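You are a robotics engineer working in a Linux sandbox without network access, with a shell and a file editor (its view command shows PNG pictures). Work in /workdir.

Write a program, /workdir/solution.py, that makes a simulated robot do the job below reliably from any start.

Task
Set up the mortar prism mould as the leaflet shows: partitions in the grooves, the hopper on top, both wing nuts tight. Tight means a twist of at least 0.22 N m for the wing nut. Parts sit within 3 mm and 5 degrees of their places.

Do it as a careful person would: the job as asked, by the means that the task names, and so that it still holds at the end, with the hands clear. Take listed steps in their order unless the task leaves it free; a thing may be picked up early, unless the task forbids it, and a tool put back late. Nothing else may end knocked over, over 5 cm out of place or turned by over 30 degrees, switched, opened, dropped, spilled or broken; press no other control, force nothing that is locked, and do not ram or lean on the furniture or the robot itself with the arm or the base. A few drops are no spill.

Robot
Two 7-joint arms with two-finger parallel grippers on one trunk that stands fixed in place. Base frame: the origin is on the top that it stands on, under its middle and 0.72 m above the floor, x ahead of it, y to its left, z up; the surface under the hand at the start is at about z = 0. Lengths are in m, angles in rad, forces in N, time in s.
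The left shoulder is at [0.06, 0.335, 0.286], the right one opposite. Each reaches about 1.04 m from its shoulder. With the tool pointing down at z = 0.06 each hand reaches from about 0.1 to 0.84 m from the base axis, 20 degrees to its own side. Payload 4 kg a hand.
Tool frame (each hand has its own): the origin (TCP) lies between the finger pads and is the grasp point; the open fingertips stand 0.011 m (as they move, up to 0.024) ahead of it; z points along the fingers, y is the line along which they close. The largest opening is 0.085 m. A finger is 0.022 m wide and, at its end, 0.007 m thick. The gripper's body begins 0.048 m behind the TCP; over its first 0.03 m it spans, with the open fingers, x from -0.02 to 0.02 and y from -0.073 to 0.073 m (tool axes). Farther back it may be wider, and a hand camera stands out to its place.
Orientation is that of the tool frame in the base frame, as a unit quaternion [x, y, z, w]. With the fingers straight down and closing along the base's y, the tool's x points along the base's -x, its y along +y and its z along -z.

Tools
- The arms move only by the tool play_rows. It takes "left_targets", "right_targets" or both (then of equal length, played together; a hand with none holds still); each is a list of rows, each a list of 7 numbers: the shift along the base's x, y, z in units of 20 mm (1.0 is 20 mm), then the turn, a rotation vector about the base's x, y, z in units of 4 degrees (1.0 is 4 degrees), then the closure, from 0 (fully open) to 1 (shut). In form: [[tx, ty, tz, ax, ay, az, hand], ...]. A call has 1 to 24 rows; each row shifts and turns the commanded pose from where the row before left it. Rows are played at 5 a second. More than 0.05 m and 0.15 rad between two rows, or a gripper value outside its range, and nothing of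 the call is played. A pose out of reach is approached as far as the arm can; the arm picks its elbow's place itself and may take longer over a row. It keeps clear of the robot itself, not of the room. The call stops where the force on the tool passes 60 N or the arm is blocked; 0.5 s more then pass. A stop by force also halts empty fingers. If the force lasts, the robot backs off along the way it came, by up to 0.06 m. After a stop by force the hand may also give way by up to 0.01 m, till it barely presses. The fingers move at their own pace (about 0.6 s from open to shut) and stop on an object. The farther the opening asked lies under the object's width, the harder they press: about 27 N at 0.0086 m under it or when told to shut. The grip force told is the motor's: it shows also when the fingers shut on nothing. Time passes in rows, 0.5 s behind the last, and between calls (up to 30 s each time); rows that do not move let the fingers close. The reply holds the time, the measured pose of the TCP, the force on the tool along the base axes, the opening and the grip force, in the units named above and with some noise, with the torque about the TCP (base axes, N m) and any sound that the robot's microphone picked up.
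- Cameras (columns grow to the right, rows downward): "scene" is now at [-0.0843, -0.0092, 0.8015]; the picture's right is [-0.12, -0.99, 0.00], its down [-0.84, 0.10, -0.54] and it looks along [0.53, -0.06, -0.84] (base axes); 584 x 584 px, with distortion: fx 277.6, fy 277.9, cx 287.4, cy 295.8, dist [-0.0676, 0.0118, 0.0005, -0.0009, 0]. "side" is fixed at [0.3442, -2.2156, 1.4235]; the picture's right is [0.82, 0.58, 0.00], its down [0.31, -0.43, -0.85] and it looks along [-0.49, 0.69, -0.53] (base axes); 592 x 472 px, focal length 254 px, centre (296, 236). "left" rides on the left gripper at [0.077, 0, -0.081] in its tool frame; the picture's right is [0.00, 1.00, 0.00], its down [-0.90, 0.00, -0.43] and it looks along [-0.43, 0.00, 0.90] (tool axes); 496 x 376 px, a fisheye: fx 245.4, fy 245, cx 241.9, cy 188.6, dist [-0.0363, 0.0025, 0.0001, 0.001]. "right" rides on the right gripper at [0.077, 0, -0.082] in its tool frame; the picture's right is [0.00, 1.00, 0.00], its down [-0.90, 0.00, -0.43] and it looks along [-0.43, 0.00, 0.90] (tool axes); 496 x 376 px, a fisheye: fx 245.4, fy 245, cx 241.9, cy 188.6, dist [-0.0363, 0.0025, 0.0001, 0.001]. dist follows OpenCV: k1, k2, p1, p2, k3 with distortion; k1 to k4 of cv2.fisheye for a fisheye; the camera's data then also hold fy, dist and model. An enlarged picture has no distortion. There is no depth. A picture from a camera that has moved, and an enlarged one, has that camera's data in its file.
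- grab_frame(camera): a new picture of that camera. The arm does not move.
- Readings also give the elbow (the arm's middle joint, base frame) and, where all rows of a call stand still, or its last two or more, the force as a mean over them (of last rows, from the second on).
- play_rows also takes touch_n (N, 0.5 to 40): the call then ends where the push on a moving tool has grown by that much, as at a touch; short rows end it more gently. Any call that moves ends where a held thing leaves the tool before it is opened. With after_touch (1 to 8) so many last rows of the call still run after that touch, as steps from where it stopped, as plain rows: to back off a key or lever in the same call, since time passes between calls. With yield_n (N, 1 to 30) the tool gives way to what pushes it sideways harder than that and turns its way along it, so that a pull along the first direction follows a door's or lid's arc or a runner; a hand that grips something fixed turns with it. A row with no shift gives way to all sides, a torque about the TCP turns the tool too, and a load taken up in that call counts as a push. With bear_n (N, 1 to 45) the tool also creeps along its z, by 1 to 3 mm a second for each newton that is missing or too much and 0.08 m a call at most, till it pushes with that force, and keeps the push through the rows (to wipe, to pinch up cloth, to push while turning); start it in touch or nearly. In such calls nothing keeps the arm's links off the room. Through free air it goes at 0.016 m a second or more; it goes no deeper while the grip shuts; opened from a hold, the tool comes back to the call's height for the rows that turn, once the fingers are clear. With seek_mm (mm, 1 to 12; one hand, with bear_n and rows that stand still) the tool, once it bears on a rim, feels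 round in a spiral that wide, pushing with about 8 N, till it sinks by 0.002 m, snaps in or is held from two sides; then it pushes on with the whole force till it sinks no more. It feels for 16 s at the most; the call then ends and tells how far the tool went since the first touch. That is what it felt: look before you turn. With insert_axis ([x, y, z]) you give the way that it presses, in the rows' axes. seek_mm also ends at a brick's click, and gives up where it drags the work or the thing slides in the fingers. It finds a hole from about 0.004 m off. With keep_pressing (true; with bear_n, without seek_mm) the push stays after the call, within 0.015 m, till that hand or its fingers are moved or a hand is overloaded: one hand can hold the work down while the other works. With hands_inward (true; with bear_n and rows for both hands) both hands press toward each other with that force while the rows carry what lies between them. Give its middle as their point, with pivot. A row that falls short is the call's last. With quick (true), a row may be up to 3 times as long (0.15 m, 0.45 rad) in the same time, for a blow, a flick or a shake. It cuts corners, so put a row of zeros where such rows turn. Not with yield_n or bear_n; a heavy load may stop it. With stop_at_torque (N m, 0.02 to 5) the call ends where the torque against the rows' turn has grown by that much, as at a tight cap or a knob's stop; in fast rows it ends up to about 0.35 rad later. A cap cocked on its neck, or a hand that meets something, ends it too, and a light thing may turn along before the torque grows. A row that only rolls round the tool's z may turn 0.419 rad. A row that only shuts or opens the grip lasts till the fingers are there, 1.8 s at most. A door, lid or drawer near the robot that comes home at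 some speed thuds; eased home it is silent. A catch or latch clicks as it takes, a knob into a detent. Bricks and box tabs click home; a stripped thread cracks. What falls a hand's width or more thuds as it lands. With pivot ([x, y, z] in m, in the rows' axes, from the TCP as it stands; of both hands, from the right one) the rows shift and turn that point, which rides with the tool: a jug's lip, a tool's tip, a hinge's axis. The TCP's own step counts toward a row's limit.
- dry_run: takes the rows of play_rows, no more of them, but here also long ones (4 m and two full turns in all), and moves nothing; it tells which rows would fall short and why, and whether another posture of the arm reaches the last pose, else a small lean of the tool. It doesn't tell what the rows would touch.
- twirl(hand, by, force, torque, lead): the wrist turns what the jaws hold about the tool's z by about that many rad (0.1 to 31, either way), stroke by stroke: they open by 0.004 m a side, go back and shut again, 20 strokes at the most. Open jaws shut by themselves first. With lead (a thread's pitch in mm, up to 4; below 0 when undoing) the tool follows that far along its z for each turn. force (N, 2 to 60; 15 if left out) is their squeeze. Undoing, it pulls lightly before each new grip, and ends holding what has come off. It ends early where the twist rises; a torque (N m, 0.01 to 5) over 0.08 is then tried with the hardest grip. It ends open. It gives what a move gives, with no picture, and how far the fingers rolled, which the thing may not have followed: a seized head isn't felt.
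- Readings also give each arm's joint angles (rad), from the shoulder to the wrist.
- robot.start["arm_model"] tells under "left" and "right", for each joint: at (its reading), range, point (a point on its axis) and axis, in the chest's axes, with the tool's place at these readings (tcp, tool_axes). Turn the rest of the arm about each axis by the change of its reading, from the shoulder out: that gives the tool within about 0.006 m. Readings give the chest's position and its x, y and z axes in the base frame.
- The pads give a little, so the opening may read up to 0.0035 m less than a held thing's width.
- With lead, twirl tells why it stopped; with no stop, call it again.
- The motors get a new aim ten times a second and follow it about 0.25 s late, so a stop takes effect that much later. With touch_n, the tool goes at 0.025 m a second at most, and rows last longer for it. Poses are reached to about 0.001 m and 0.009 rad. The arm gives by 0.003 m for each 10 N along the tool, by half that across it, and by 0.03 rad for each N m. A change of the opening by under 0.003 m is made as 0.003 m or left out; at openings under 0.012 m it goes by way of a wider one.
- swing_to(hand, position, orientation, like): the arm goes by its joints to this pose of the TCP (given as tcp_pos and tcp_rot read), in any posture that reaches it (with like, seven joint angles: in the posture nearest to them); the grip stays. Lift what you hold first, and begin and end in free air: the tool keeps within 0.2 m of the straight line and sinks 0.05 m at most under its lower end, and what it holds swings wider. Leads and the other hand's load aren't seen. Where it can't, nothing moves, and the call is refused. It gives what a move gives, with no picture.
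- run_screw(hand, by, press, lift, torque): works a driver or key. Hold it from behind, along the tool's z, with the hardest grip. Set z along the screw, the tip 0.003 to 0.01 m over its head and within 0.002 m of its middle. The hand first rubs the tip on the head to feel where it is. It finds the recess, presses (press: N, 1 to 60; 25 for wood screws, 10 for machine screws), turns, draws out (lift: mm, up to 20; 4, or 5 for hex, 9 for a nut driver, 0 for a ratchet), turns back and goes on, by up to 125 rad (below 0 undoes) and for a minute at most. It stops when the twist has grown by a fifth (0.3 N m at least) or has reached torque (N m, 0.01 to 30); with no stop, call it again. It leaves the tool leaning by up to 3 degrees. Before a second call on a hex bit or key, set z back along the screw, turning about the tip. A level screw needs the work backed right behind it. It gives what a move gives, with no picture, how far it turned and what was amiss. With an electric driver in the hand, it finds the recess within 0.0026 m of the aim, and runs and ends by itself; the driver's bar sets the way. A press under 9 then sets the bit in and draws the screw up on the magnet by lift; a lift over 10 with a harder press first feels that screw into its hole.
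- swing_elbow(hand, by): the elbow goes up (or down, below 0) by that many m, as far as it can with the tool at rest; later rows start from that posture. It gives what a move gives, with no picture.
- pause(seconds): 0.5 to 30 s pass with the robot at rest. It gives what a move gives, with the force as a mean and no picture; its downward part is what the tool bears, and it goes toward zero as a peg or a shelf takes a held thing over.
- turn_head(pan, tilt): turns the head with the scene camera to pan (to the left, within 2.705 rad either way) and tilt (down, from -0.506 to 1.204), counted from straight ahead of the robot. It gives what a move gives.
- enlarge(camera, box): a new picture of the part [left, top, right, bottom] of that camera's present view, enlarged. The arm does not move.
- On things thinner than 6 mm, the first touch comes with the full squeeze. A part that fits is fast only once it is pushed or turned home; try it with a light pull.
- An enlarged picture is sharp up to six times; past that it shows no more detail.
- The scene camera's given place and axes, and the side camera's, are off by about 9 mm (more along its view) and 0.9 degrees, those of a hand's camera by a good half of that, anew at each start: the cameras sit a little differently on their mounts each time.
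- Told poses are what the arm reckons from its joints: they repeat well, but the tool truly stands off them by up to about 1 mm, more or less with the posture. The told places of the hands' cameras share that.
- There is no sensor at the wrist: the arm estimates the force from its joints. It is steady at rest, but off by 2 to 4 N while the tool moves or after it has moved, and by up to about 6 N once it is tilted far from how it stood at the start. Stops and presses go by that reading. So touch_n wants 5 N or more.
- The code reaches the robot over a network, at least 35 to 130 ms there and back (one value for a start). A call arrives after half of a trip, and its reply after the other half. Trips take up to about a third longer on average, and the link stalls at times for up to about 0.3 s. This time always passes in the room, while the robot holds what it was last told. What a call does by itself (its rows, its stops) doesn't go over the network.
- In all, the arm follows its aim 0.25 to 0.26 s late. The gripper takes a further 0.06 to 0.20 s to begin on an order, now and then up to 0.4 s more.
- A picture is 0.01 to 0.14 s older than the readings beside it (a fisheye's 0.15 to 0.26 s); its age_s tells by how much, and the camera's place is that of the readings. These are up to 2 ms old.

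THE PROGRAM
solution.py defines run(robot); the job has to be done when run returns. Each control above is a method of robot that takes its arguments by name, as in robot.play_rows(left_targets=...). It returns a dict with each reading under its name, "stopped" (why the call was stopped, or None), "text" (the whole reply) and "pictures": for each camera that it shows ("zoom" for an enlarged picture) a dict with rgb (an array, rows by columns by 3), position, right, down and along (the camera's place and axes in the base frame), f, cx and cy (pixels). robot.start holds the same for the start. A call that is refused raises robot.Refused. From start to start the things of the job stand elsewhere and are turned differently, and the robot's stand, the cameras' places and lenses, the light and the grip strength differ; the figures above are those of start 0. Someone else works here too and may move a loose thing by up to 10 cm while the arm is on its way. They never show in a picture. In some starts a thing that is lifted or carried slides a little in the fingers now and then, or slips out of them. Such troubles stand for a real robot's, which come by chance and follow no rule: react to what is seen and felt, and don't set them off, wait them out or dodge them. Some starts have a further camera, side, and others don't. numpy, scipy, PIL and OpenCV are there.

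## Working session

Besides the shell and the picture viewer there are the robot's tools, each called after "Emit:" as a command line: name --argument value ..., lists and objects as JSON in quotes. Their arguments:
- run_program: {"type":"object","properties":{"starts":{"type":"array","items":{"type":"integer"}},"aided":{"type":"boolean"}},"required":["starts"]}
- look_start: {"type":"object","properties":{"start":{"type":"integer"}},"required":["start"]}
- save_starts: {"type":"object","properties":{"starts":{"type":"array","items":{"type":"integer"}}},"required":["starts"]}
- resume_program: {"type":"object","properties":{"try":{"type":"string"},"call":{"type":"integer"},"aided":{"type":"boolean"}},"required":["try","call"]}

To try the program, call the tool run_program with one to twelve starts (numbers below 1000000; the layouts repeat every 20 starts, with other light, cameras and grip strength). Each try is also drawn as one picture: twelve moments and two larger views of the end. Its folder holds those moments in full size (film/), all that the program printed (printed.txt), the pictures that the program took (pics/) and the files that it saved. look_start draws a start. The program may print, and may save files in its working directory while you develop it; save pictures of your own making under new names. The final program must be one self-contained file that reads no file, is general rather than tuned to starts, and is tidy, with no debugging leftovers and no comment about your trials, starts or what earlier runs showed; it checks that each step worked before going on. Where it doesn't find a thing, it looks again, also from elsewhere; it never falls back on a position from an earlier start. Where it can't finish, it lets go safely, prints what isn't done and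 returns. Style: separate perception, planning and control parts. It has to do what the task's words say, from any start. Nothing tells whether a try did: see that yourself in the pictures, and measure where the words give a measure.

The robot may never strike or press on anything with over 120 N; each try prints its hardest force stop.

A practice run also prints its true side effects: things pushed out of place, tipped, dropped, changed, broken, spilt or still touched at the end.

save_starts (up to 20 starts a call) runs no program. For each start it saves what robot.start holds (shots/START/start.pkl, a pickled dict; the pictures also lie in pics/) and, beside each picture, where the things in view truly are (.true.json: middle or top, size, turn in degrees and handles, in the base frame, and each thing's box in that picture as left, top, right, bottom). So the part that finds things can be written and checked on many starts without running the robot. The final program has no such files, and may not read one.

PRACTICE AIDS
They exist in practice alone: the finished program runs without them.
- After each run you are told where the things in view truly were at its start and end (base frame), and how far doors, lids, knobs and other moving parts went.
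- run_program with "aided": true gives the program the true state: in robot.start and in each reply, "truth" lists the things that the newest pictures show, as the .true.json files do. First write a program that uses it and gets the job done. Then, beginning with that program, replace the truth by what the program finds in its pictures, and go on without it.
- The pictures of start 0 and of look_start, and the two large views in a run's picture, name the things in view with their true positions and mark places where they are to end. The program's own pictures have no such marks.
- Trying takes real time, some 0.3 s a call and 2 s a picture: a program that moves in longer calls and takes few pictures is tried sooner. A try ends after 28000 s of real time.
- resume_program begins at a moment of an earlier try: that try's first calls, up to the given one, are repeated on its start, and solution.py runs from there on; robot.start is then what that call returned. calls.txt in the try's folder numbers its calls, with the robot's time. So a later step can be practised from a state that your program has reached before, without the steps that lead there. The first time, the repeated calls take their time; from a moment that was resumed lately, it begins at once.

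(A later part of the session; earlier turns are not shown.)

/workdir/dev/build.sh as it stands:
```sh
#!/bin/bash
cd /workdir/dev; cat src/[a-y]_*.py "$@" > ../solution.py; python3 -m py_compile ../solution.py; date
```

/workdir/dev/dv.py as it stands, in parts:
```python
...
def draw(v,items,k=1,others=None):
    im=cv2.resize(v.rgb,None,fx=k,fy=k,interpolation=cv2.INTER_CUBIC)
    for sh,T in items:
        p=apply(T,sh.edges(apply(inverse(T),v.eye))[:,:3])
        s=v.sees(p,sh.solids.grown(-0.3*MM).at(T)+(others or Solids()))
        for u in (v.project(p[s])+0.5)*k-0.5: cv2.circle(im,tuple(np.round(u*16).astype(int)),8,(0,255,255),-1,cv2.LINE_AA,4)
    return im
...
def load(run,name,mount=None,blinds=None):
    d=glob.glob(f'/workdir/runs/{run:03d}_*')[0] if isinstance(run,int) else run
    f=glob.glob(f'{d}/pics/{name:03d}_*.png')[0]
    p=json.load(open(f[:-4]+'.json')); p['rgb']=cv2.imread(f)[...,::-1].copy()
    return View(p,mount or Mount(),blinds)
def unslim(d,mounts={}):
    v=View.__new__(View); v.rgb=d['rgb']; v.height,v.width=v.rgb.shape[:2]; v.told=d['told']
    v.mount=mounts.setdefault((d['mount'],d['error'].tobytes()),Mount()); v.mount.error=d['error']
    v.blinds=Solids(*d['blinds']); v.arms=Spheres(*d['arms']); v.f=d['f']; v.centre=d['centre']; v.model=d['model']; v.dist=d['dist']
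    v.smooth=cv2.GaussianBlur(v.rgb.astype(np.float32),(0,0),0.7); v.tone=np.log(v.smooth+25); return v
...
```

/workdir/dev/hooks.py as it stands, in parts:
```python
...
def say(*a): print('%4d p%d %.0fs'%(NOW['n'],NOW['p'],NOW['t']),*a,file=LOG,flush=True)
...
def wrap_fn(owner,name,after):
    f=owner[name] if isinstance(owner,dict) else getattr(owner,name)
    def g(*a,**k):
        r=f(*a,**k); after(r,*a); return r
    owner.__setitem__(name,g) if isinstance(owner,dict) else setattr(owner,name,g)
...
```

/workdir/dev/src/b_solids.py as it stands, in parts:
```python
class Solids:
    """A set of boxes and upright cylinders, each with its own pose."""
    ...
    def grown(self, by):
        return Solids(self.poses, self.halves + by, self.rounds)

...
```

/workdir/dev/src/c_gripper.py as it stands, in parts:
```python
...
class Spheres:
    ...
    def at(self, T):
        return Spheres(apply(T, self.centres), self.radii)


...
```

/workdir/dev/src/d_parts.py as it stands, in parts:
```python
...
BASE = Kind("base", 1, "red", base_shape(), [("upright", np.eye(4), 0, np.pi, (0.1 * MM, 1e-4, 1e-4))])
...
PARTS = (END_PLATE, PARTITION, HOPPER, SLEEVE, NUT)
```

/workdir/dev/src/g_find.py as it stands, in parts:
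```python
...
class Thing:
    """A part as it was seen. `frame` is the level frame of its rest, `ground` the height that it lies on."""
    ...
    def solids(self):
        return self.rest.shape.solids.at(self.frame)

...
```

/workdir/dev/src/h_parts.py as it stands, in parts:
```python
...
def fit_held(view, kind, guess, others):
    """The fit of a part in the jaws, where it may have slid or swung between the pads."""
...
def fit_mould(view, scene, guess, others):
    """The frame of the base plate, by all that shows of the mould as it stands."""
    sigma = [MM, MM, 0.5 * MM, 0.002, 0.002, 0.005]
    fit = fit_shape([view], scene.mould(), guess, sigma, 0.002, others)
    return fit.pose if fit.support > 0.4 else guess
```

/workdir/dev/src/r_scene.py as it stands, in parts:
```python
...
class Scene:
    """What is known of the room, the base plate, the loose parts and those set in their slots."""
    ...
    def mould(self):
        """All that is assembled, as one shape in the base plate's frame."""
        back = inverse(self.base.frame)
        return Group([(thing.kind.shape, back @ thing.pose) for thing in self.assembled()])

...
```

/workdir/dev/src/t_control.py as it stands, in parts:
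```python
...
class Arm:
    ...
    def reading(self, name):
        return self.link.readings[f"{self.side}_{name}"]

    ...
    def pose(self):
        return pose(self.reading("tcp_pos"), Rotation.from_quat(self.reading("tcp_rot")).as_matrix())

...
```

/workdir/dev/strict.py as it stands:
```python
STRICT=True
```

View /workdir/runs/031_start8/film.png

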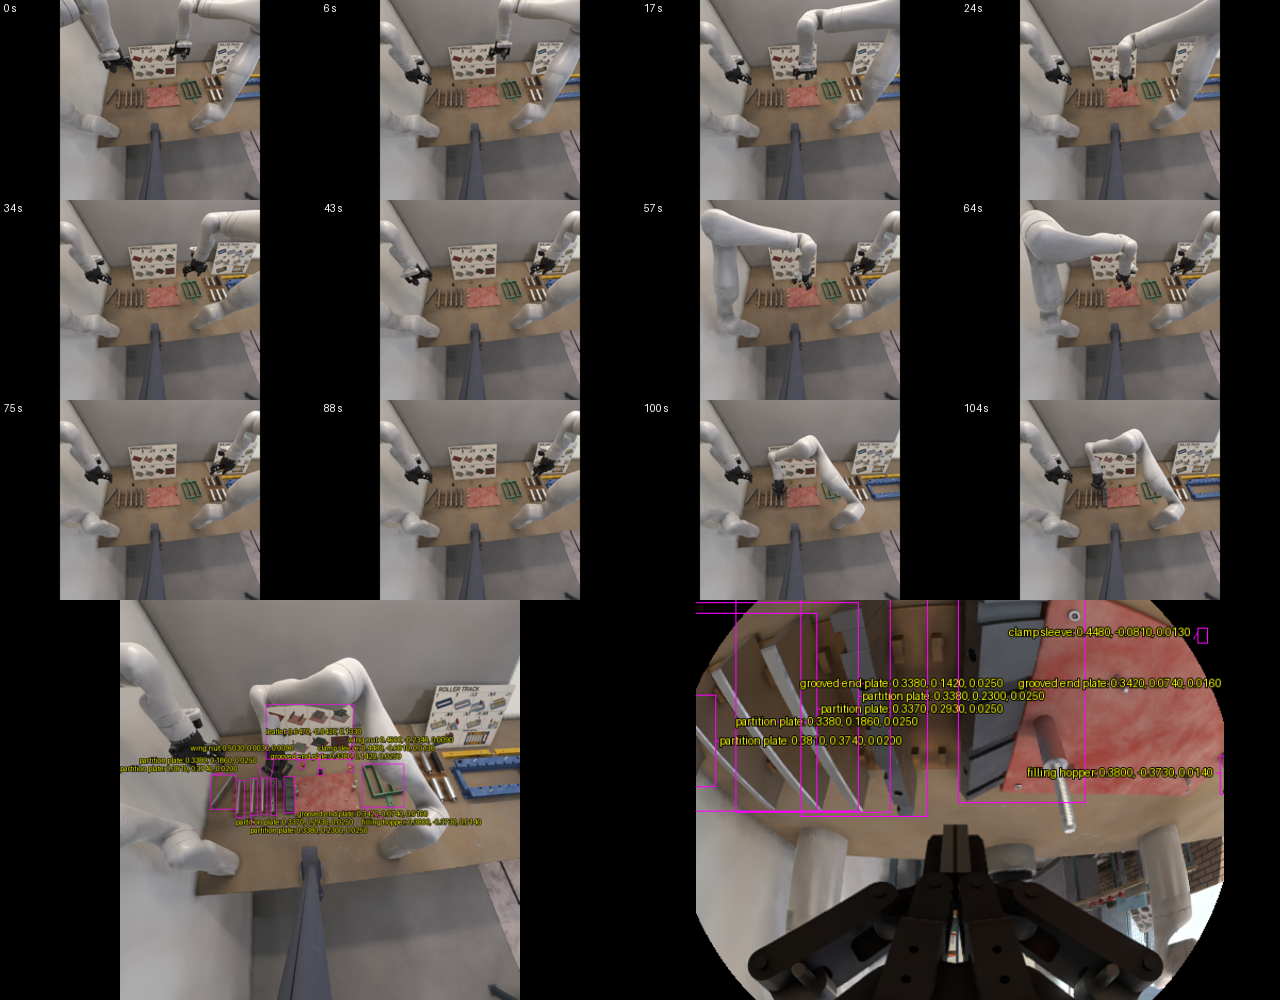

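```bash
cd /workdir/runs; tail -8 031_start8/calls.txt | cut -c1-600; tail -4 031_start2/calls.txt | cut -c1-600; ls 031_start8 031_start8/film; cat 031_start8/printed.txt | tail -5
```

```text
61 92.5 s enlarge
62 94.2 s play_rows
63 95.0 s play_rows
64 98.0 s play_rows
65 99.0 s play_rows
66 100.3 s play_rows
67 102.6 s play_rows
68 104.0 s play_rows
119 182.9 s play_rows
120 183.9 s play_rows
121 185.1 s play_rows
122 187.3 s play_rows
031_start8:
calls.txt
film
film.png
log.txt
pics
printed.txt
solution.py
state0057.pkl
survey018.pkl
v019_see.pkl

031_start8/film:
00_0s.png
01_6s.png
02_17s.png
03_24s.png
04_34s.png
05_43s.png
06_57s.png
07_64s.png
08_75s.png
09_88s.png
10_100s.png
11_104s.png
```

```bash
cd /workdir/runs; ls; grep -h -A3 " jaw " 02[0-2]_start8/log.txt | grep -v "^--" | cut -c1-200 | head -40; sed -n 1,60p ../dev/probe2.py | head -70
```

```text
002_start0
003_start0
004_start0
005_start0
006_start0
007_start0
008_start0
009_start0
010_start0
011_start0
012_start0
013_start0
014_start0
015_start0
016_start0
018_start0
019_start8
020_start8
021_start8
022_start8
023_start8
024_start8
025_start8
026_start8
027_start1
027_start14
027_start16
027_start9
028_start1
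028_start14
028_start16
028_start9
029_start0
029_start2
029_start3
029_start4
029_start5
029_start6
029_start7
029_start8
030_start10
030_start11
030_start12
030_start13
030_start15
030_start17
030_start18
030_start19
031_start2
031_start8
15 jaw [ 0.3335 -0.0933  0.1798] err [0. 0. 0.] [0. 0. 0.] F [ 1.5 -0.9 -2.5] [0.03, 0.16, 0.0] w 0.0724 0.1 t 246.4
16 go n=24 sw=False cpu=0.04 dq=0.01 [ 0.3788 -0.3744  0.1704] err [-1.2 -1.4  0.4] [ 0.23 -0.1  -0.3 ] F [ 2.3 -0.1 -1.8] [-0.02, 0.35, -0.02] w 0.0724 0.1 t 251.9
17 still [ 0.3788 -0.374   0.1703] err [ 0.   0.4 -0.1] [-0.   -0.    0.23] F [ 2.3  0.  -1.8] [-0.02, 0.36, -0.03] w 0.0724 0.1 t 252.7
 locate [ 0.34  0.22 -0.    0.14  0.03 -0.29] 1.0 [0.0716 0.0693 0.1584 3.7131 1.9568 0.6748]
21 jaw [ 0.3808 -0.3722  0.0304] err [0. 0. 0.] [0. 0. 0.] F [-0.2 -1.2  0. ] [0.19, 0.01, 0.02] w 0.056 28.7 t 258.5
22 move [ 0.38   -0.3728  0.1698] err [-0.3  0.  -0.2] [-0.03 -0.04  0.1 ] F [ 1.2 -0.8 -6.2] [0.1, 0.09, 0.06] w 0.056 28.5 t 260.1
24 go n=36 sw=False cpu=0.13 dq=0.01 [ 0.3334 -0.0916  0.2074] err [-0.4  0.4 -0. ] [ 0.28 -0.43 -0.21] F [ 1.8 -0.6 -5.6] [0.06, 0.22, 0.09] w 0.056 28.6 t 269.1
25 move [ 0.3337 -0.0922  0.1365] err [-0.1 -0.2 -0.9] [-0.29  0.13  0.28] F [ 1.  -2.4 -5. ] [0.32, 0.12, 0.09] w 0.056 29.4 t 270.3
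31 jaw [ 0.3331 -0.0908  0.0848] err [0. 0. 0.] [0. 0. 0.] F [ 0.8 -1.6 -0.8] [0.14, 0.16, 0.11] w 0.0709 0.0 t 278.0
32 move [ 0.333  -0.0919  0.1658] err [-0.1 -1.1  1. ] [ 0.16 -0.49 -0.  ] F [ 0.2 -0.6 -0.5] [0.11, 0.1, -0.02] w 0.0709 0.2 t 279.3
33 jaw [ 0.3329 -0.0916  0.1647] err [0. 0. 0.] [0. 0. 0.] F [ 1.5 -0.1 -1.1] [0.07, 0.3, -0.02] w 0.0335 0.2 t 280.5
34 go n=4 sw=False cpu=0.02 dq=0.01 [ 0.4594 -0.0816  0.1097] err [ 1.4 -0.6 -0.3] [-0.24  0.24  0.  ] F [ 1.2 -0.1 -1.9] [0.01, 0.17, 0.03] w 0.0335 0.0 t 282.1
35 still [ 0.4589 -0.0814  0.1099] err [-0.5  0.2  0.2] [-0.   -0.16  0.  ] F [ 1.2 -0.2 -1.9] [0.02, 0.16, 0.03] w 0.0335 0.1 t 283.0
 locate [ 0.78 -0.19  0.08 -0.2  -0.26  0.  ] 0.99 [ 0.3485  0.0801  0.8118  5.8729  6.1673 19.9999]
39 jaw [ 0.4559 -0.0802  0.0315] err [0. 0. 0.] [0. 0. 0.] F [ 1.4 -0.6  0.1] [-0.02, 0.15, -0.01] w 0.0216 28.6 t 290.3
40 move [ 0.4565 -0.0804  0.1612] err [-0.1 -0.2  0.1] [-0.   -0.04  0.  ] F [ 2.2 -0.2 -0.8] [-0.01, 0.23, -0.06] w 0.0216 28.9 t 292.0
41 go n=5 sw=False cpu=0.01 dq=0.01 [ 0.3403 -0.2197  0.2087] err [-0.9 -0.3  0.2] [-0.   -0.47 -0.11] F [ 1.6 -0.9  0.4] [0.11, 0.22, -0.1] w 0.0216 29.0 t 293.6
42 move [ 0.3424 -0.2185  0.1378] err [ 1.2  0.9 -0.7] [-0.11  0.22 -0.08] F [ 1.5 -1.6 -0.7] [0.26, 0.21, -0.1] w 0.0216 28.5 t 294.9
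48 jaw [ 0.3412 -0.219   0.0893] err [0. 0. 0.] [0. 0. 0.] F [ 1.2 -1.8 -0.8] [0.15, 0.1, -0.04] w 0.0356 0.1 t 302.0
49 move [ 0.3412 -0.2193  0.1692] err [ 0.  -0.3 -0.1] [ 0.   -0.22  0.  ] F [ 2.3 -1.2 -2.4] [0.01, 0.48, -0.15] w 0.0356 0.1 t 303.3
50 jaw [ 0.3413 -0.2192  0.1692] err [0. 0. 0.] [0. 0. 0.] F [ 2.3 -1.2 -2.4] [0.01, 0.48, -0.14] w 0.0588 0.2 t 304.5
52 go n=40 sw=False cpu=0.06 dq=0.01 [ 0.4695 -0.2194  0.1299] err [-0.5  0.6 -0.1] [ 0.16 -0.03  0.05] F [ 0.  -0.2 -1. ] [0.0, -0.03, 0.03] w 0.0588 0.1 t 313.9
53 still [ 0.4698 -0.2195  0.1298] err [ 0.3 -0.1 -0.1] [0. 0. 0.] F [ 1.2 -0.5 -0.9] [0.02, 0.12, 0.01] w 0.0588 0.1 t 314.7
nut [ 0.67 -0.01 -1.08  0.    0.25 -0.  ] 0.8784765751791112
57 jaw [ 0.4568 -0.2472  0.0325] err [0. 0. 0.] [0. 0. 0.] F [ 1.2 -1.5 -0.9] [0.22, 0.26, 0.13] w 0.0 22.9 t 320.0 stopped in row 1 (right hand): the held thing left the tool; the commanded pose is n
58 move [ 0.4559 -0.247   0.1558] err [-0.2 -0.   0.5] [-0.15  0.08 -0.25] F [ 0.8 -1.1 -0.7] [0.26, 0.24, 0.09] w 0.0 22.7 t 321.8
59 still [ 0.456  -0.247   0.1554] err [ 0.1  0.  -0.4] [-0.06  0.09  0.01] F [ 0.9 -1.2 -0.7] [0.26, 0.25, 0.08] w 0.0 22.4 t 322.6
nut in hand [ 0.59  0.11 -0.23 -1.11  0.29  0.37] 0.10553318066175713
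64 jaw [ 0.3478 -0.3992  0.0249] err [0. 0. 0.] [0. 0. 0.] F [-1.5  2.  -2. ] [0.38, -0.04, -0.26] w 0.0588 0.2 t 333.8
65 move [ 0.3478 -0.399   0.0854] err [0.  0.2 0.5] [-0.02  0.1   0.17] F [-0.5  2.  -1.4] [0.27, 0.2, -0.1] w 0.0588 0.1 t 335.1
66 jaw [ 0.3478 -0.399   0.0851] err [0. 0. 0.] [0. 0. 0.] F [-1.2  2.3 -1.8] [0.33, 0.13, -0.19] w 0.0335 0.1 t 336.3
67 go n=16 sw=False cpu=0.02 dq=0.01 [ 0.3608 -0.3808  0.0798] err [ 0.8 -0.8 -0.2] [ 0.28  0.16 -0.27] F [ 1.  -0.1 -0.9] [-0.01, 0.15, 0.06] w 0.0335 0.2 t 340.2
68 still [ 0.3609 -0.3807  0.0799] err [0.1 0.1 0.1] [ 0.11 -0.03 -0.  ] F [ 0.9 -0.1 -0.9] [-0.02, 0.14, 0.05] w 0.0335 0.1 t 341.0
upright [ 0.57 -0.44 -0.    0.    0.   -0.22] 0.013906731661598058 [[-0.8641351635050544, -0.50325979294402, 1.8722002413252054e-07, 0.35972506465919174], [0.5032597929413825, -0.8641351634991935, 3.5
1 jaw [ 0.3412 -0.2193  0.085 ] err [0. 0. 0.] [0. 0. 0.] F [ 2.5 -2.5 -0.9] [0.08, 0.46, -0.07] w 0.0584 0.1 t 301.6
2 go n=20 sw=False cpu=0.03 dq=0.01 [ 0.4705 -0.02    0.1501] err [0.5 0.  0.1] [0.14 0.21 0.15] F [ 2.  -1.5  0.3] [0.18, 0.24, 0.04] w 0.0588 0.0 t 306.3
3 still [ 0.4701 -0.0201  0.1502] err [-0.4 -0.1  0.1] [ 0.06 -0.1   0.26] F [ 1.3 -1.5 -1.2] [0.18, 0.19, -0.02] w 0.0588 0.0 t 307.2
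nut [ 1.13 -0.02  0.67  0.    0.14  0.  ] 0.8439972993506367
7 jaw [0.5045 0.0084 0.0258] err [0. 0. 0.] [0. 0. 0.] F [ 1.2 -0.8 -1.5] [0.06, 0.11, 0.02] w 0.042 28.9 t 312.5
8 move [0.5061 0.0088 0.1563] err [ 0.8 -0.1  0.9] [-0.21  0.14 -0.25] F [ 1.4 -0.8 -2.1] [0.09, 0.16, -0.03] w 0.042 28.9 t 314.4

import pickle, time
np.set_printoptions(precision=4,suppress=True,linewidth=170)
def down(x,y,z,yaw=0,pitch=0,roll=0): return flat_pose(x,y,z,yaw*DEG)@DOWN@turn(Y,pitch*DEG)@turn(X,roll*DEG)
def six(T): return np.r_[T[:3,3]*1000,Rotation.from_matrix(T[:3,:3]).as_rotvec()/DEG].round(2)
LOG=open('log.txt','w')
def say(*a): print(*a,file=LOG,flush=True)
class P:
    def __init__(s,robot):
        if 'arm_model' not in robot.start or 'right' not in robot.start['pictures']:
            robot.start['arm_model']=ARM; robot.start['pictures']={h:robot.grab_frame(camera=h)['pictures'][h] for h in ('left','right')}
        s.link=Link(robot); s.calls=[]; c0=s.link.call; s.link.call=lambda n,**k:(s.calls.append(n),c0(n,**k))[1]; s.arms={h:Arm(s.link,h) for h in ('left','right')}
        s.arms['right'].mount.error=MERR
        s.solids=BASE.solids.at(TB)+box(-1,2,-2,2,-1,0)+box(-1,2,.45,1,-1,2)+box(.74,2,-2,2,-1,2)+box(0,.02,-.21,.21,0,.3).at(flat_pose(.5435,-.04,0,3*DEG)@turn(Y,27*DEG))
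    def router(s,a):
        o=[b for b in s.arms.values() if b is not a][0]
        c,r,t=link_spheres(o.kinematics,o.joints[None])
        return Router(a.kinematics,s.solids,Spheres(c[0],r)+gripper_spheres(o.opening).at(o.pose),gripper_spheres(a.opening)+(a.load or Spheres()))
    def rep(s,tag,a,T=None):
        N=a.pose; T=N if T is None else T
        say(len(s.calls),tag,N[:3,3],'err',np.round((N[:3,3]-T[:3,3])*1000,1),np.round(rotation_between(T,N)/DEG,2),'F',a.force,a.reading('moment'),'w',a.reading('opening'),a.reading('grasp_force'),'t',s.link.readings['time_s'],
          *[l for l in s.link.readings['text'].split('\n') if not l.startswith(('left','right','chest','head','time_s'))])
    def go(s,a,T,then=()):
        t=time.time(); r=s.router(a).route(a.joints,a.pose,T,then); t=time.time()-t
        if r is None: raise Setback('no route')
        pred=s.router(a).follows(a.joints,r.before) if r.swing is None else r.swing[1]
        a.follow(r); s.rep(f'go n={len(r.before)} sw={r.swing is not None} cpu={t:.2f} dq={np.abs(pred-a.joints).max():.2f}',a,T)
    def move(s,a,T,step=0.03,**k): r=a.move(T,step,**k); s.rep('move',a,T); return r
    def still(s,a,n=2,**k): T=a.pose; a.rest(n,**k); s.rep('still',a,T)
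    def jaw(s,a,w): a.set_opening(w); s.rep('jaw',a)
def corners(sh,T): return apply(T,sh.points)
```

```bash
cd /workdir/dev; cat >> strict.py <<'E'
wrap_fn(Arm,'order',lambda r,a,name: a.held and say('     .',a.pose[:3,3],'w',a.opening,a.reading('grasp_force'),a.force))
E
./build.sh hooks.py strict.py; grep -h -A2 " jaw .* w 0.01" ../runs/019_start8/log.txt | grep -v "^--" | cut -c1-200 | head
```

```text
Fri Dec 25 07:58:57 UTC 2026
19 jaw [0.3425 0.0978 0.0429] err [0. 0. 0.] [0. 0. 0.] F [0.6 1.1 3.1] [-0.02, 0.0, 0.33] w 0.014 28.5 t 35.1
20 move [0.3433 0.0966 0.1446] err [ 0.4 -0.5  0.9] [ 0.07 -0.15 -0.04] F [-1.2 -0.4 -3.8] [0.3, -0.28, 0.02] w 0.014 28.9 t 36.6
21 still [0.3433 0.0968 0.1441] err [ 0.   0.2 -0.5] [ 0.    0.11 -0.  ] F [-1.3 -0.5 -3.7] [0.28, -0.29, 0.04] w 0.014 29.0 t 37.8
41 jaw [0.3423 0.1417 0.0436] err [0. 0. 0.] [0. 0. 0.] F [-1.3  1.5  5.6] [0.04, -0.62, 0.29] w 0.014 28.6 t 72.2
42 move [0.3436 0.1413 0.1433] err [ 0.6  0.  -0. ] [-0.03 -0.06 -0.01] F [ 0.9  0.1 -4.9] [0.07, -0.05, 0.04] w 0.014 29.3 t 73.6
43 still [0.3435 0.1414 0.1427] err [-0.1  0.1 -0.6] [ 0.    0.11 -0.  ] F [ 0.7  0.1 -4.7] [0.07, -0.07, 0.04] w 0.014 28.8 t 74.8
64 jaw [0.3374 0.1866 0.05  ] err [0. 0. 0.] [0. 0. 0.] F [1.  3.7 2.4] [-0.14, 0.06, 0.04] w 0.01 28.9 t 105.4
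65 move [0.3386 0.1857 0.1495] err [ 0.8 -0.2 -0.2] [-0.23 -0.15 -0.23] F [-1.2  0.4 -2.1] [0.06, -0.19, -0.05] w 0.01 29.1 t 107.0
66 still [0.3385 0.1858 0.1492] err [-0.1  0.1 -0.3] [0. 0. 0.] F [-1.1  0.5 -2. ] [0.05, -0.18, -0.05] w 0.01 28.9 t 108.2
88 jaw [0.3382 0.2305 0.0522] err [0. 0. 0.] [0. 0. 0.] F [-1.1  0.9  5.1] [0.22, -0.09, 0.05] w 0.01 29.1 t 159.8
```

Emit:
run_program --starts '[8,2,5,12]' --aided true

```text
start 8: the program ran to its end; ended at 258 s after 161 calls; force stops 0; side effects: none; picture: runs/032_start8/film.png
truly, at the start (base frame, m): partition plate middle [0.381, 0.374, 0.02], turned 152.0 degrees; partition plate middle [0.337, 0.293, 0.025], turned 1.0 degrees; partition plate middle [0.338, 0.23, 0.025], turned 0.0 degrees; partition plate middle [0.338, 0.186, 0.025], turned 0.0 degrees; grooved end plate middle [0.338, 0.142, 0.025], turned -90.0 degrees; grooved end plate middle [0.338, 0.098, 0.025], turned -90.0 degrees; filling hopper middle [0.38, -0.373, 0.014], turned 5.0 degrees; clamp sleeve middle [0.448, -0.081, 0.013], turned -98.0 degrees; clamp sleeve middle [0.49, 0.18, 0.013], turned -31.0 degrees; wing nut middle [0.503, 0.003, 0.009], turned 148.0 degrees; wing nut middle [0.46, -0.234, 0.009], turned -20.0 degrees; leaflet middle [0.647, -0.042, 0.133], turned -90.0 degrees; steel roller middle [0.451, -0.555, 0.021], turned -90.0 degrees
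truly, at the end (base frame, m): partition plate middle [0.308, -0.094, 0.032], turned 90.0 degrees; partition plate middle [0.258, -0.093, 0.032], turned -90.0 degrees; partition plate middle [0.338, 0.23, 0.025], turned 0.0 degrees; partition plate middle [0.338, 0.186, 0.025], turned 0.0 degrees; grooved end plate middle [0.333, -0.005, 0.032], turned 90.0 degrees; grooved end plate middle [0.334, -0.179, 0.032], turned -90.0 degrees; filling hopper middle [0.38, -0.373, 0.014], turned 5.0 degrees; clamp sleeve middle [0.448, -0.081, 0.013], turned -98.0 degrees; clamp sleeve middle [0.49, 0.18, 0.013], turned -31.0 degrees; wing nut middle [0.503, 0.003, 0.009], turned 148.0 degrees; wing nut middle [0.46, -0.234, 0.009], turned -20.0 degrees; steel roller middle [0.295, -0.555, 0.021], turned -90.0 degrees; steel roller middle [0.295, -0.617, 0.021], turned -90.0 degrees; steel roller middle [0.451, -0.555, 0.021], turned -90.0 degrees; steel roller middle [0.451, -0.617, 0.021], turned -90.0 degrees; steel roller middle [0.295, -0.679, 0.021], turned -90.0 degrees

start 2: the program ran to its end; ended at 214 s after 138 calls; force stops 0; side effects: none; picture: runs/032_start2/film.png
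truly, at the start (base frame, m): partition plate middle [0.39, 0.392, 0.02], turned 168.0 degrees; partition plate middle [0.518, 0.228, 0.02], turned -91.0 degrees; partition plate middle [0.338, 0.23, 0.025], turned 0.0 degrees; partition plate middle [0.338, 0.186, 0.025], turned 0.0 degrees; grooved end plate middle [0.338, 0.142, 0.025], turned -90.0 degrees; grooved end plate middle [0.338, 0.098, 0.025], turned -90.0 degrees; filling hopper middle [0.352, -0.32, 0.014], turned -3.0 degrees; clamp sleeve middle [0.446, -0.208, 0.013], turned 89.0 degrees; clamp sleeve middle [0.45, -0.09, 0.013], turned 137.0 degrees; wing nut middle [0.462, 0.064, 0.009], turned -98.0 degrees; wing nut middle [0.452, -0.025, 0.009], turned -73.0 degrees; leaflet middle [0.644, -0.101, 0.133], turned -89.0 degrees
truly, at the end (base frame, m): partition plate middle [0.39, 0.392, 0.02], turned 168.0 degrees; partition plate middle [0.518, 0.228, 0.02], turned -91.0 degrees; partition plate middle [0.258, -0.091, 0.032], turned -90.0 degrees; partition plate middle [0.338, 0.186, 0.025], turned 0.0 degrees; grooved end plate middle [0.333, -0.005, 0.032], turned 89.0 degrees; grooved end plate middle [0.333, -0.179, 0.032], turned -89.0 degrees; filling hopper middle [0.352, -0.32, 0.014], turned -3.0 degrees; clamp sleeve middle [0.446, -0.208, 0.013], turned 89.0 degrees; clamp sleeve middle [0.45, -0.09, 0.013], turned 137.0 degrees; wing nut middle [0.462, 0.064, 0.009], turned -98.0 degrees; wing nut middle [0.452, -0.025, 0.009], turned -73.0 degrees; steel roller middle [0.295, -0.555, 0.021], turned -90.0 degrees; steel roller middle [0.295, -0.617, 0.021], turned -90.0 degrees; steel roller middle [0.451, -0.555, 0.021], turned -90.0 degrees; steel roller middle [0.451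, -0.617, 0.021], turned -90.0 degrees; steel roller middle [0.295, -0.679, 0.021], turned -90.0 degrees

start 5: the program ran to its end; ended at 219 s after 146 calls; force stops 0; side effects: pm wall0 is still touched; picture: runs/032_start5/film.png
truly, at the start (base frame, m): partition plate middle [0.426, 0.354, 0.02], turned 108.0 degrees; partition plate middle [0.253, 0.275, 0.025], turned -2.0 degrees; partition plate middle [0.271, 0.213, 0.025], turned 174.0 degrees; partition plate middle [0.455, 0.2, 0.023], turned -5.0 degrees; grooved end plate middle [0.463, -0.072, 0.02], turned -176.0 degrees; grooved end plate middle [0.338, 0.098, 0.025], turned -90.0 degrees; filling hopper middle [0.398, -0.375, 0.014], turned -8.0 degrees; clamp sleeve middle [0.505, -0.021, 0.013], turned 177.0 degrees; clamp sleeve middle [0.445, -0.232, 0.013], turned -174.0 degrees; wing nut middle [0.514, 0.043, 0.009], turned 112.0 degrees; wing nut middle [0.497, -0.233, 0.009], turned -112.0 degrees; leaflet middle [0.647, -0.042, 0.133], turned -90.0 degrees; steel roller middle [0.451, -0.555, 0.021], turned -90.0 degrees; steel roller middle [0.295, -0.555, 0.021], turned -90.0 degrees; steel roller middle [0.451, -0.617, 0.021], turned -90.0 degrees
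truly, at the end (base frame, m): partition plate middle [0.425, 0.354, 0.085], turned 108.0 degrees; partition plate middle [0.253, 0.275, 0.025], turned -2.0 degrees; partition plate middle [0.271, 0.213, 0.025], turned 174.0 degrees; partition plate middle [0.259, -0.093, 0.032], turned -90.0 degrees; grooved end plate middle [0.333, -0.005, 0.032], turned 89.0 degrees; grooved end plate middle [0.334, -0.179, 0.032], turned -90.0 degrees; filling hopper middle [0.398, -0.375, 0.014], turned -8.0 degrees; clamp sleeve middle [0.505, -0.021, 0.013], turned 177.0 degrees; clamp sleeve middle [0.445, -0.232, 0.013], turned -174.0 degrees; wing nut middle [0.514, 0.043, 0.009], turned 112.0 degrees; wing nut middle [0.497, -0.233, 0.009], turned -112.0 degrees; steel roller middle [0.295, -0.555, 0.021], turned -90.0 degrees; steel roller middle [0.295, -0.617, 0.021], turned -90.0 degrees; steel roller middle [0.451, -0.555, 0.021], turned -90.0 degrees; steel roller middle [0.451, -0.617, 0.021], turned -90.0 degrees; steel roller middle [0.295, -0.679, 0.021], turned -90.0 degrees

start 12: the program ran to its end; ended at 236 s after 146 calls; force stops 0; side effects: none; picture: runs/032_start12/film.png
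truly, at the start (base frame, m): partition plate middle [0.338, 0.418, 0.025], turned 0.0 degrees; partition plate middle [0.332, 0.495, 0.02], turned -163.0 degrees; partition plate middle [0.446, 0.358, 0.02], turned -87.0 degrees; partition plate middle [0.338, 0.286, 0.025], turned 0.0 degrees; grooved end plate middle [0.338, 0.242, 0.025], turned -90.0 degrees; grooved end plate middle [0.338, 0.198, 0.025], turned -90.0 degrees; filling hopper middle [0.308, -0.31, 0.014], turned 2.0 degrees; clamp sleeve middle [0.488, 0.353, 0.013], turned 130.0 degrees; clamp sleeve middle [0.47, -0.034, 0.013], turned 93.0 degrees; wing nut middle [0.491, -0.247, 0.009], turned 81.0 degrees; wing nut middle [0.5, 0.132, 0.009], turned 141.0 degrees; leaflet middle [0.647, 0.058, 0.133], turned -90.0 degrees
truly, at the end (base frame, m): partition plate middle [0.258, 0.009, 0.032], turned -90.0 degrees; partition plate middle [0.332, 0.495, 0.02], turned -163.0 degrees; partition plate middle [0.446, 0.358, 0.02], turned -87.0 degrees; partition plate middle [0.338, 0.286, 0.025], turned 0.0 degrees; grooved end plate middle [0.333, -0.079, 0.032], turned -89.0 degrees; grooved end plate middle [0.334, 0.095, 0.032], turned 89.0 degrees; filling hopper middle [0.308, -0.31, 0.014], turned 2.0 degrees; clamp sleeve middle [0.488, 0.353, 0.013], turned 130.0 degrees; clamp sleeve middle [0.47, -0.034, 0.013], turned 93.0 degrees; wing nut middle [0.491, -0.247, 0.009], turned 81.0 degrees; wing nut middle [0.5, 0.132, 0.009], turned 141.0 degrees; steel roller middle [0.295, -0.455, 0.021], turned -90.0 degrees; steel roller middle [0.295, -0.517, 0.021], turned -90.0 degrees; steel roller middle [0.451, -0.455, 0.021], turned -90.0 degrees; steel roller middle [0.451,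 -0.517, 0.021], turned -90.0 degrees; steel roller middle [0.295, -0.579, 0.021], turned -90.0 degrees
```

```bash
cd /workdir/runs; cat > ../dev/lg.sh <<'E'
#!/bin/bash
# lg.sh RUN PATTERN [N]
for d in /workdir/runs/$1*; do echo "== $d"; grep -v '^  File\|^    [a-z~^ ]\|Traceback\|^$' $d/log.txt | grep -v ' cal \| survey ' | grep -E "${2:-.}" | tail -${3:-1000} | cut -c1-${4:-170}; done
E
chmod +x ../dev/lg.sh; ../dev/lg.sh 032 'SETBACK|PLAN|see|misfit|lowered|!'
```

```text
== /workdir/runs/032_start12
  60 p19 100s  see end plate upright (0.3376 0.2417 0.0247) -0 s0.97 was [-0.3  0.1  0.5  0.9  0.1 -0.4]
  60 p19 100s PLAN left slot pitch-35 roll-0 bite20 open30 c2.5
  76 p21 121s   lowered 0.4 [-1.   0.4  0.4  0.1  0.1  0. ] [ 0.9 -0.9 -2.6]
  80 p22 124s   misfit end plate [-0.1149  0.2781 -0.0752] 0.2
  87 p23 139s  see end plate upright (0.3392 0.1967 0.0249) 0 s0.99 was [ 1.5 -1.7  0.5 -1.6  0.3 -0. ]
  87 p23 139s PLAN right slot pitch35 roll-0 bite20 open30 c3.6
 104 p25 164s   lowered 0.2 [-1.5 -0.4  1.3 -0.1 -0.4 -0.1] [-0.9 -1.2 -6.3]
 108 p26 167s   misfit end plate [-0.27   -0.0196 -0.3738] 0.4
 114 p27 178s  see partition upright (0.3371 0.4183 0.0220) 0 s0.90 was [-0.8  0.5 -1.6  0.4  1.2  0.4]
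 114 p27 178s PLAN left slot pitch0 roll0 bite20 open26 c1.0
 132 p29 205s   ! play_rows the left tool went since the first touch: [-0.0008, 0.0, -0.0137] stopped in row 2 (left hand): it sank and bears again, or is held from two s
 133 p29 206s   lowered 15.8 [ 4.1  0.4 16.1  0.1 -7.   0.2] [ 0.8 -0.3 -4.6]
 141 p30 232s   ! play_rows the left tool went since the first touch: [-0.0012, 0.0017, -0.0201] stopped in row 2 (left hand): it sank and bears again, or is held from tw
 142 p30 232s   lowered -3.1 [-4.2 -0.7 -2.8  0.4  9.   0.3] [ 0.5  0.4 -6. ]
 146 p31 235s   misfit partition [-0.7197  3.4059 -3.6325] 8.6
 146 p31 235s SETBACK Setback('the partition does not sit right')
== /workdir/runs/032_start2
  64 p19 107s  see end plate upright (0.3375 0.0984 0.0248) 0 s0.95 was [ 0.1  0.7  1.7  0.5  0.1 -0.1]
  64 p19 107s PLAN right slot pitch-35 roll-0 bite20 open30 c2.6
  80 p21 127s   lowered 0.4 [ 0.2  0.7  0.1 -0.3 -0.  -0.1] [-0.3  0.3 -5.5]
  84 p22 130s   misfit end plate [-0.6468  0.4007 -0.3015] 0.4
  90 p23 139s  see end plate upright (0.3364 0.1417 0.0243) 0 s0.96 was [-1.3 -1.4  0.2 -5.   0.7 -0.2]
  90 p23 139s PLAN left slot pitch-35 roll-0 bite20 open30 c2.9
 107 p25 164s   lowered -0.4 [-0.3  0.5 -0.1  0.2  0.1  0.1] [ 2.7 -1.7 -2.8]
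 111 p26 167s   misfit end plate [ 0.6644 -0.3646 -0.8067] 0.4
 116 p27 177s  see partition upright (0.3358 0.2301 0.0226) 1 s0.80 was [-0.8  0.7 -1.5 -0.2  0.6  0.1]
 116 p27 177s PLAN left slot pitch0 roll-1 bite20 open26 c1.2
 133 p29 210s   ! play_rows the left tool went since the first touch: [-0.0006, 0.0009, -0.0197] stopped in row 2 (left hand): it sank and bears again, or is held from tw
 134 p29 211s   lowered 0.5 [-3.4 -0.2  0.9 -0.2  6.3  0.2] [ 0.1  1.3 -5.6]
 138 p30 214s   misfit partition [-0.7895  4.6432  0.4678] 6.4
 138 p30 214s SETBACK Setback('the partition does not sit right')
== /workdir/runs/032_start5
  62 p19 109s  see end plate upright (0.3380 0.0984 0.0251) 0 s0.99 was [-0.1  1.5  1.2 -1.6  0.3  0.2]
  62 p19 109s PLAN right slot pitch-35 roll-0 bite20 open30 c2.6
  78 p21 128s   lowered 0.3 [ 0.1  0.5  0.4 -0.4  0.2  0.2] [-1.3 -1.1 -5.8]
  82 p22 131s   misfit end plate [ 0.3916 -0.0545  0.1896] 0.2
  86 p23 138s  see end plate upright (0.4616 -0.0728 0.0196) -86 s0.90 was [-0.2 -2.3  6.9  1.1 -0.2 -0.3]
  86 p23 138s PLAN right slot pitch-35 roll-3 bite20 open30 c2.9
 103 p25 161s   lowered -0.3 [ 0.4 -0.7  0.4  0.1  0.1  0.3] [-2.1  0.6  0.9]
 107 p26 165s   misfit end plate [-0.1597  0.0837 -0.5067] 0.4
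 113 p27 175s  see partition upright (0.4551 0.1994 0.0249) -5 s0.85 was [-0.7  0.8  3.2  0.1 -1.1 -0.2]
 113 p27 175s PLAN left slot pitch0 roll-1 bite20 open26 c1.4
 130 p29 199s   ! play_rows the left tool went since the first touch: [-0.0005, 0.0013, -0.0398] stopped in row 2 (left hand): it sank and bears again, or is held from tw
 131 p29 200s   lowered 0.8 [-0.9  0.6  0.7 -1.2 -0.1  0.3] [-0.6 -0.6 -6.7]
 135 p30 203s   misfit partition [-0.0056  0.2866 -0.0811] 0.2
 139 p31 209s  see partition upright (0.4260 0.3538 0.0195) -72 s0.86 was [ 0.4 -0.   5.2  1.2  1.4  0.4]
 139 p31 209s PLAN left slot pitch0 roll-0 bite20 open26 c1.5
 146 p31 218s SETBACK Setback('the left arm finds no clear way')
== /workdir/runs/032_start8
  62 p19 115s  see end plate upright (0.3377 0.0988 0.0250) 0 s0.96 was [ 0.6  1.  -0.9 -1.3  1.   0.6]
  62 p19 115s PLAN right slot pitch-35 roll-0 bite20 open30 c2.6
  78 p21 136s   lowered 0.2 [ 0.8 -0.3  0.4 -0.1  0.   0.3] [ 0.4 -0.3 -6.5]
  82 p22 139s   misfit end plate [-0.1422 -0.4468 -0.2785] 0.3
  88 p23 149s  see end plate upright (0.3366 0.1413 0.0249) 0 s0.96 was [-0.9 -0.7  0.3 -3.3  0.4 -0.4]
  88 p23 149s PLAN left slot pitch-35 roll-0 bite20 open30 c2.9
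 106 p25 175s   lowered 0.1 [ 0.1 -0.3  0.3 -0.2  0.2  0.2] [ 3.2  0.5 -3.8]
 110 p26 178s   misfit end plate [ 0.5558  0.3467 -0.8875] 0.4
 115 p27 188s  see partition upright (0.3354 0.2925 0.0231) 1 s0.78 was [-0.8  0.7 -0.7  0.2 -0.3  0.1]
 115 p27 188s PLAN left slot pitch0 roll0 bite20 open26 c1.1
 131 p29 212s   lowered -0.8 [ 0.5  0.7 -0.6 -0.   0.4  0.2] [-3.1  2.3  2.9]
 135 p30 215s   misfit partition [ 0.0896 -0.747  -1.1963] 0.9
 139 p31 221s  see partition upright (0.3797 0.3744 0.0190) -28 s0.95 was [-0.2 -2.   6.8 -3.2 -0.2  0.1]
 139 p31 221s PLAN left slot pitch0 roll-3 bite20 open26 c1.3
 156 p33 253s   ! play_rows the left tool went since the first touch: [-0.0008, 0.0015, -0.02] stopped in row 2 (left hand): it sank and bears again, or is held from two 
 157 p33 254s   lowered -0.8 [ 1.4  0.1 -0.1  0.6 -6.3  0. ] [-1.1  0.4  4.9]
 161 p34 258s   misfit partition [-0.5164 -2.4679 -0.7374] 5.8
 161 p34 258s SETBACK Setback('the partition does not sit right')
```

```bash
cd /workdir/runs; awk '$1>=119 && $1<=142' 032_start12/log.txt | cut -c1-150; cd ../dev; cat > vw.py <<'E'
from dv import *
import sys
def vload(run,n):
    f=glob.glob(f'/workdir/runs/{run}/v{n:03d}_*.pkl')[0]; d=pickle.load(open(f,'rb')); d['view']=unslim(d['view']); return d
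def fat_thing(a,b,*c): k=(BASE,*PARTS)[a]; return Thing(k,k.rests[b],*c)
def kind_of(name): return [k for k in PARTS if k.name==name][0]
def state(run,n=None):
    fs=sorted(glob.glob(f'/workdir/runs/{run}/state*.pkl')); f=[f for f in fs if n is None or int(f[-8:-4])<=n][-1]
    d=pickle.load(open(f,'rb')); sc=Scene()
    sc.room=Solids(**d['room']); sc.base=fat_thing(*d['base']); sc.things=[fat_thing(*t) for t in d['things']]; sc.spots,sc.elbow_room=d['spots']
    for s,(seat,t) in zip(sc.slots,d['slots']): s.seat,s.thing=seat,t and fat_thing(*t)
    return sc,d
def out(ims,name='a'):
    h=max(i.shape[0] for i in ims); cv2.imwrite(f'/workdir/pics/{name}.png',np.hstack([np.pad(i,((0,h-i.shape[0]),(0,0),(0,0))) for i in ims])[...,::-1])
E
cat > /tmp/x.py <<'E'
from vw import *
d=vload('032_start12',29); v=d['view']; k=kind_of(d['kind']); o=Solids(**d['others'])
f=fit_held(v,k,d['guess'],o); sc,st=state('032_start12',120)
fr=fit_mould(v,sc,st['arms'][0][1],k.shape.solids.at(f.pose))
print(v.rgb.shape,v.f,f.sigma*1000)
out([draw(v,[(k.shape,f.pose),(sc.mould(),fr)],2,k.shape.solids.grown(-.0003).at(f.pose))])
E
python3 - < /tmp/x.py
```

```text
 119 p27 185s   grasp w=0.0100
 120 p27 186s      . [0.3385 0.4181 0.067 ] w 0.01 41.7 [ 0.6  0.8 -4.2]
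 121 p27 188s      . [0.3382 0.4184 0.1125] w 0.01 42.1 [ 1.3 -1.2 -5.8]
 122 p27 193s      . [0.2577 0.0083 0.1942] w 0.01 41.8 [ 0.5  0.2 -3.3]
 123 p27 194s      . [0.2582 0.0072 0.1414] w 0.01 41.9 [-1.3  1.9 -4.2]
 124 p27 195s      . [0.2581 0.0069 0.1422] w 0.01 41.0 [-1.1  1.4 -4.1]
 125 p28 195s   held [ 0.3 -0.7 -2.1  0.2  1.4 -0.2] 0.81 111
 126 p28 196s      . [0.2589 0.0087 0.1098] w 0.01 41.5 [-0.5 -0.2 -4.6]
 127 p28 197s      . [0.259  0.0085 0.1103] w 0.01 41.9 [-0.6 -0.3 -4.5]
 128 p29 197s   held [ 0.3 -0.3  0.4  0.1 -0.4  0.3] 0.89 110
 128 p29 197s   mould [ 0.7  0.1  0.5  0.1 -0.1 -0. ] 
 129 p29 198s      . [0.2596 0.0082 0.1053] w 0.01 42.4 [-1.4 -0.8 -5.5]
 130 p29 199s      . [0.2597 0.0081 0.1015] w 0.01 41.2 [-1.6  0.9 -5.7]
 131 p29 201s      . [0.2599 0.0085 0.0894] w 0.01 41.9 [ 0.7  1.3 -4.4]
 132 p29 205s   ! play_rows the left tool went since the first touch: [-0.0008, 0.0, -0.0137] stopped in row 2 (left hand): it sank and bears again, o
 132 p29 205s      . [0.2593 0.008  0.0737] w 0.01 41.3 [ 1.   0.8 -3.4]
 133 p29 206s      . [0.2595 0.0073 0.074 ] w 0.01 41.8 [ 0.8 -0.3 -4.6]
 133 p29 206s   lowered 15.8 [ 4.1  0.4 16.1  0.1 -7.   0.2] [ 0.8 -0.3 -4.6]
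 134 p29 207s      . [0.2598 0.0079 0.1093] w 0.01 42.5 [-0.7  0.2 -4.9]
 135 p29 208s      . [0.2586 0.0083 0.1103] w 0.01 41.8 [ 0.7  0.9 -6.1]
 136 p29 209s      . [0.2587 0.0083 0.1107] w 0.01 41.8 [ 0.9  0.5 -6.1]
 137 p30 209s   held [-1.5 -0.5 -0.6  0.3 -1.3  0.6] 0.8 103
 137 p30 209s   mould [ 0.3  0.1  0.4  0.1 -0.1  0.1] 
 138 p30 210s      . [0.26   0.006  0.1057] w 0.01 42.0 [-0.7  1.3 -3.4]
 139 p30 211s      . [0.2608 0.006  0.1023] w 0.01 41.7 [ 0.   0.3 -3.8]
 140 p30 213s      . [0.2596 0.0053 0.074 ] w 0.01 41.3 [-0.5 -0.9 -4.8]
 141 p30 232s   ! play_rows the left tool went since the first touch: [-0.0012, 0.0017, -0.0201] stopped in row 2 (left hand): it sank and bears again
 141 p30 232s      . [0.259  0.0071 0.0537] w 0.01 41.4 [-0.3 -0.3 -4. ]
 142 p30 232s      . [0.259  0.0062 0.0555] w 0.01 41.2 [ 0.5  0.4 -6. ]
 142 p30 232s   lowered -3.1 [-4.2 -0.7 -2.8  0.4  9.   0.3] [ 0.5  0.4 -6. ]
(496, 496, 3) [251.2 251.2] [ 0.2222  0.5485  1.4142 27.6856 18.2711  1.6289]
```

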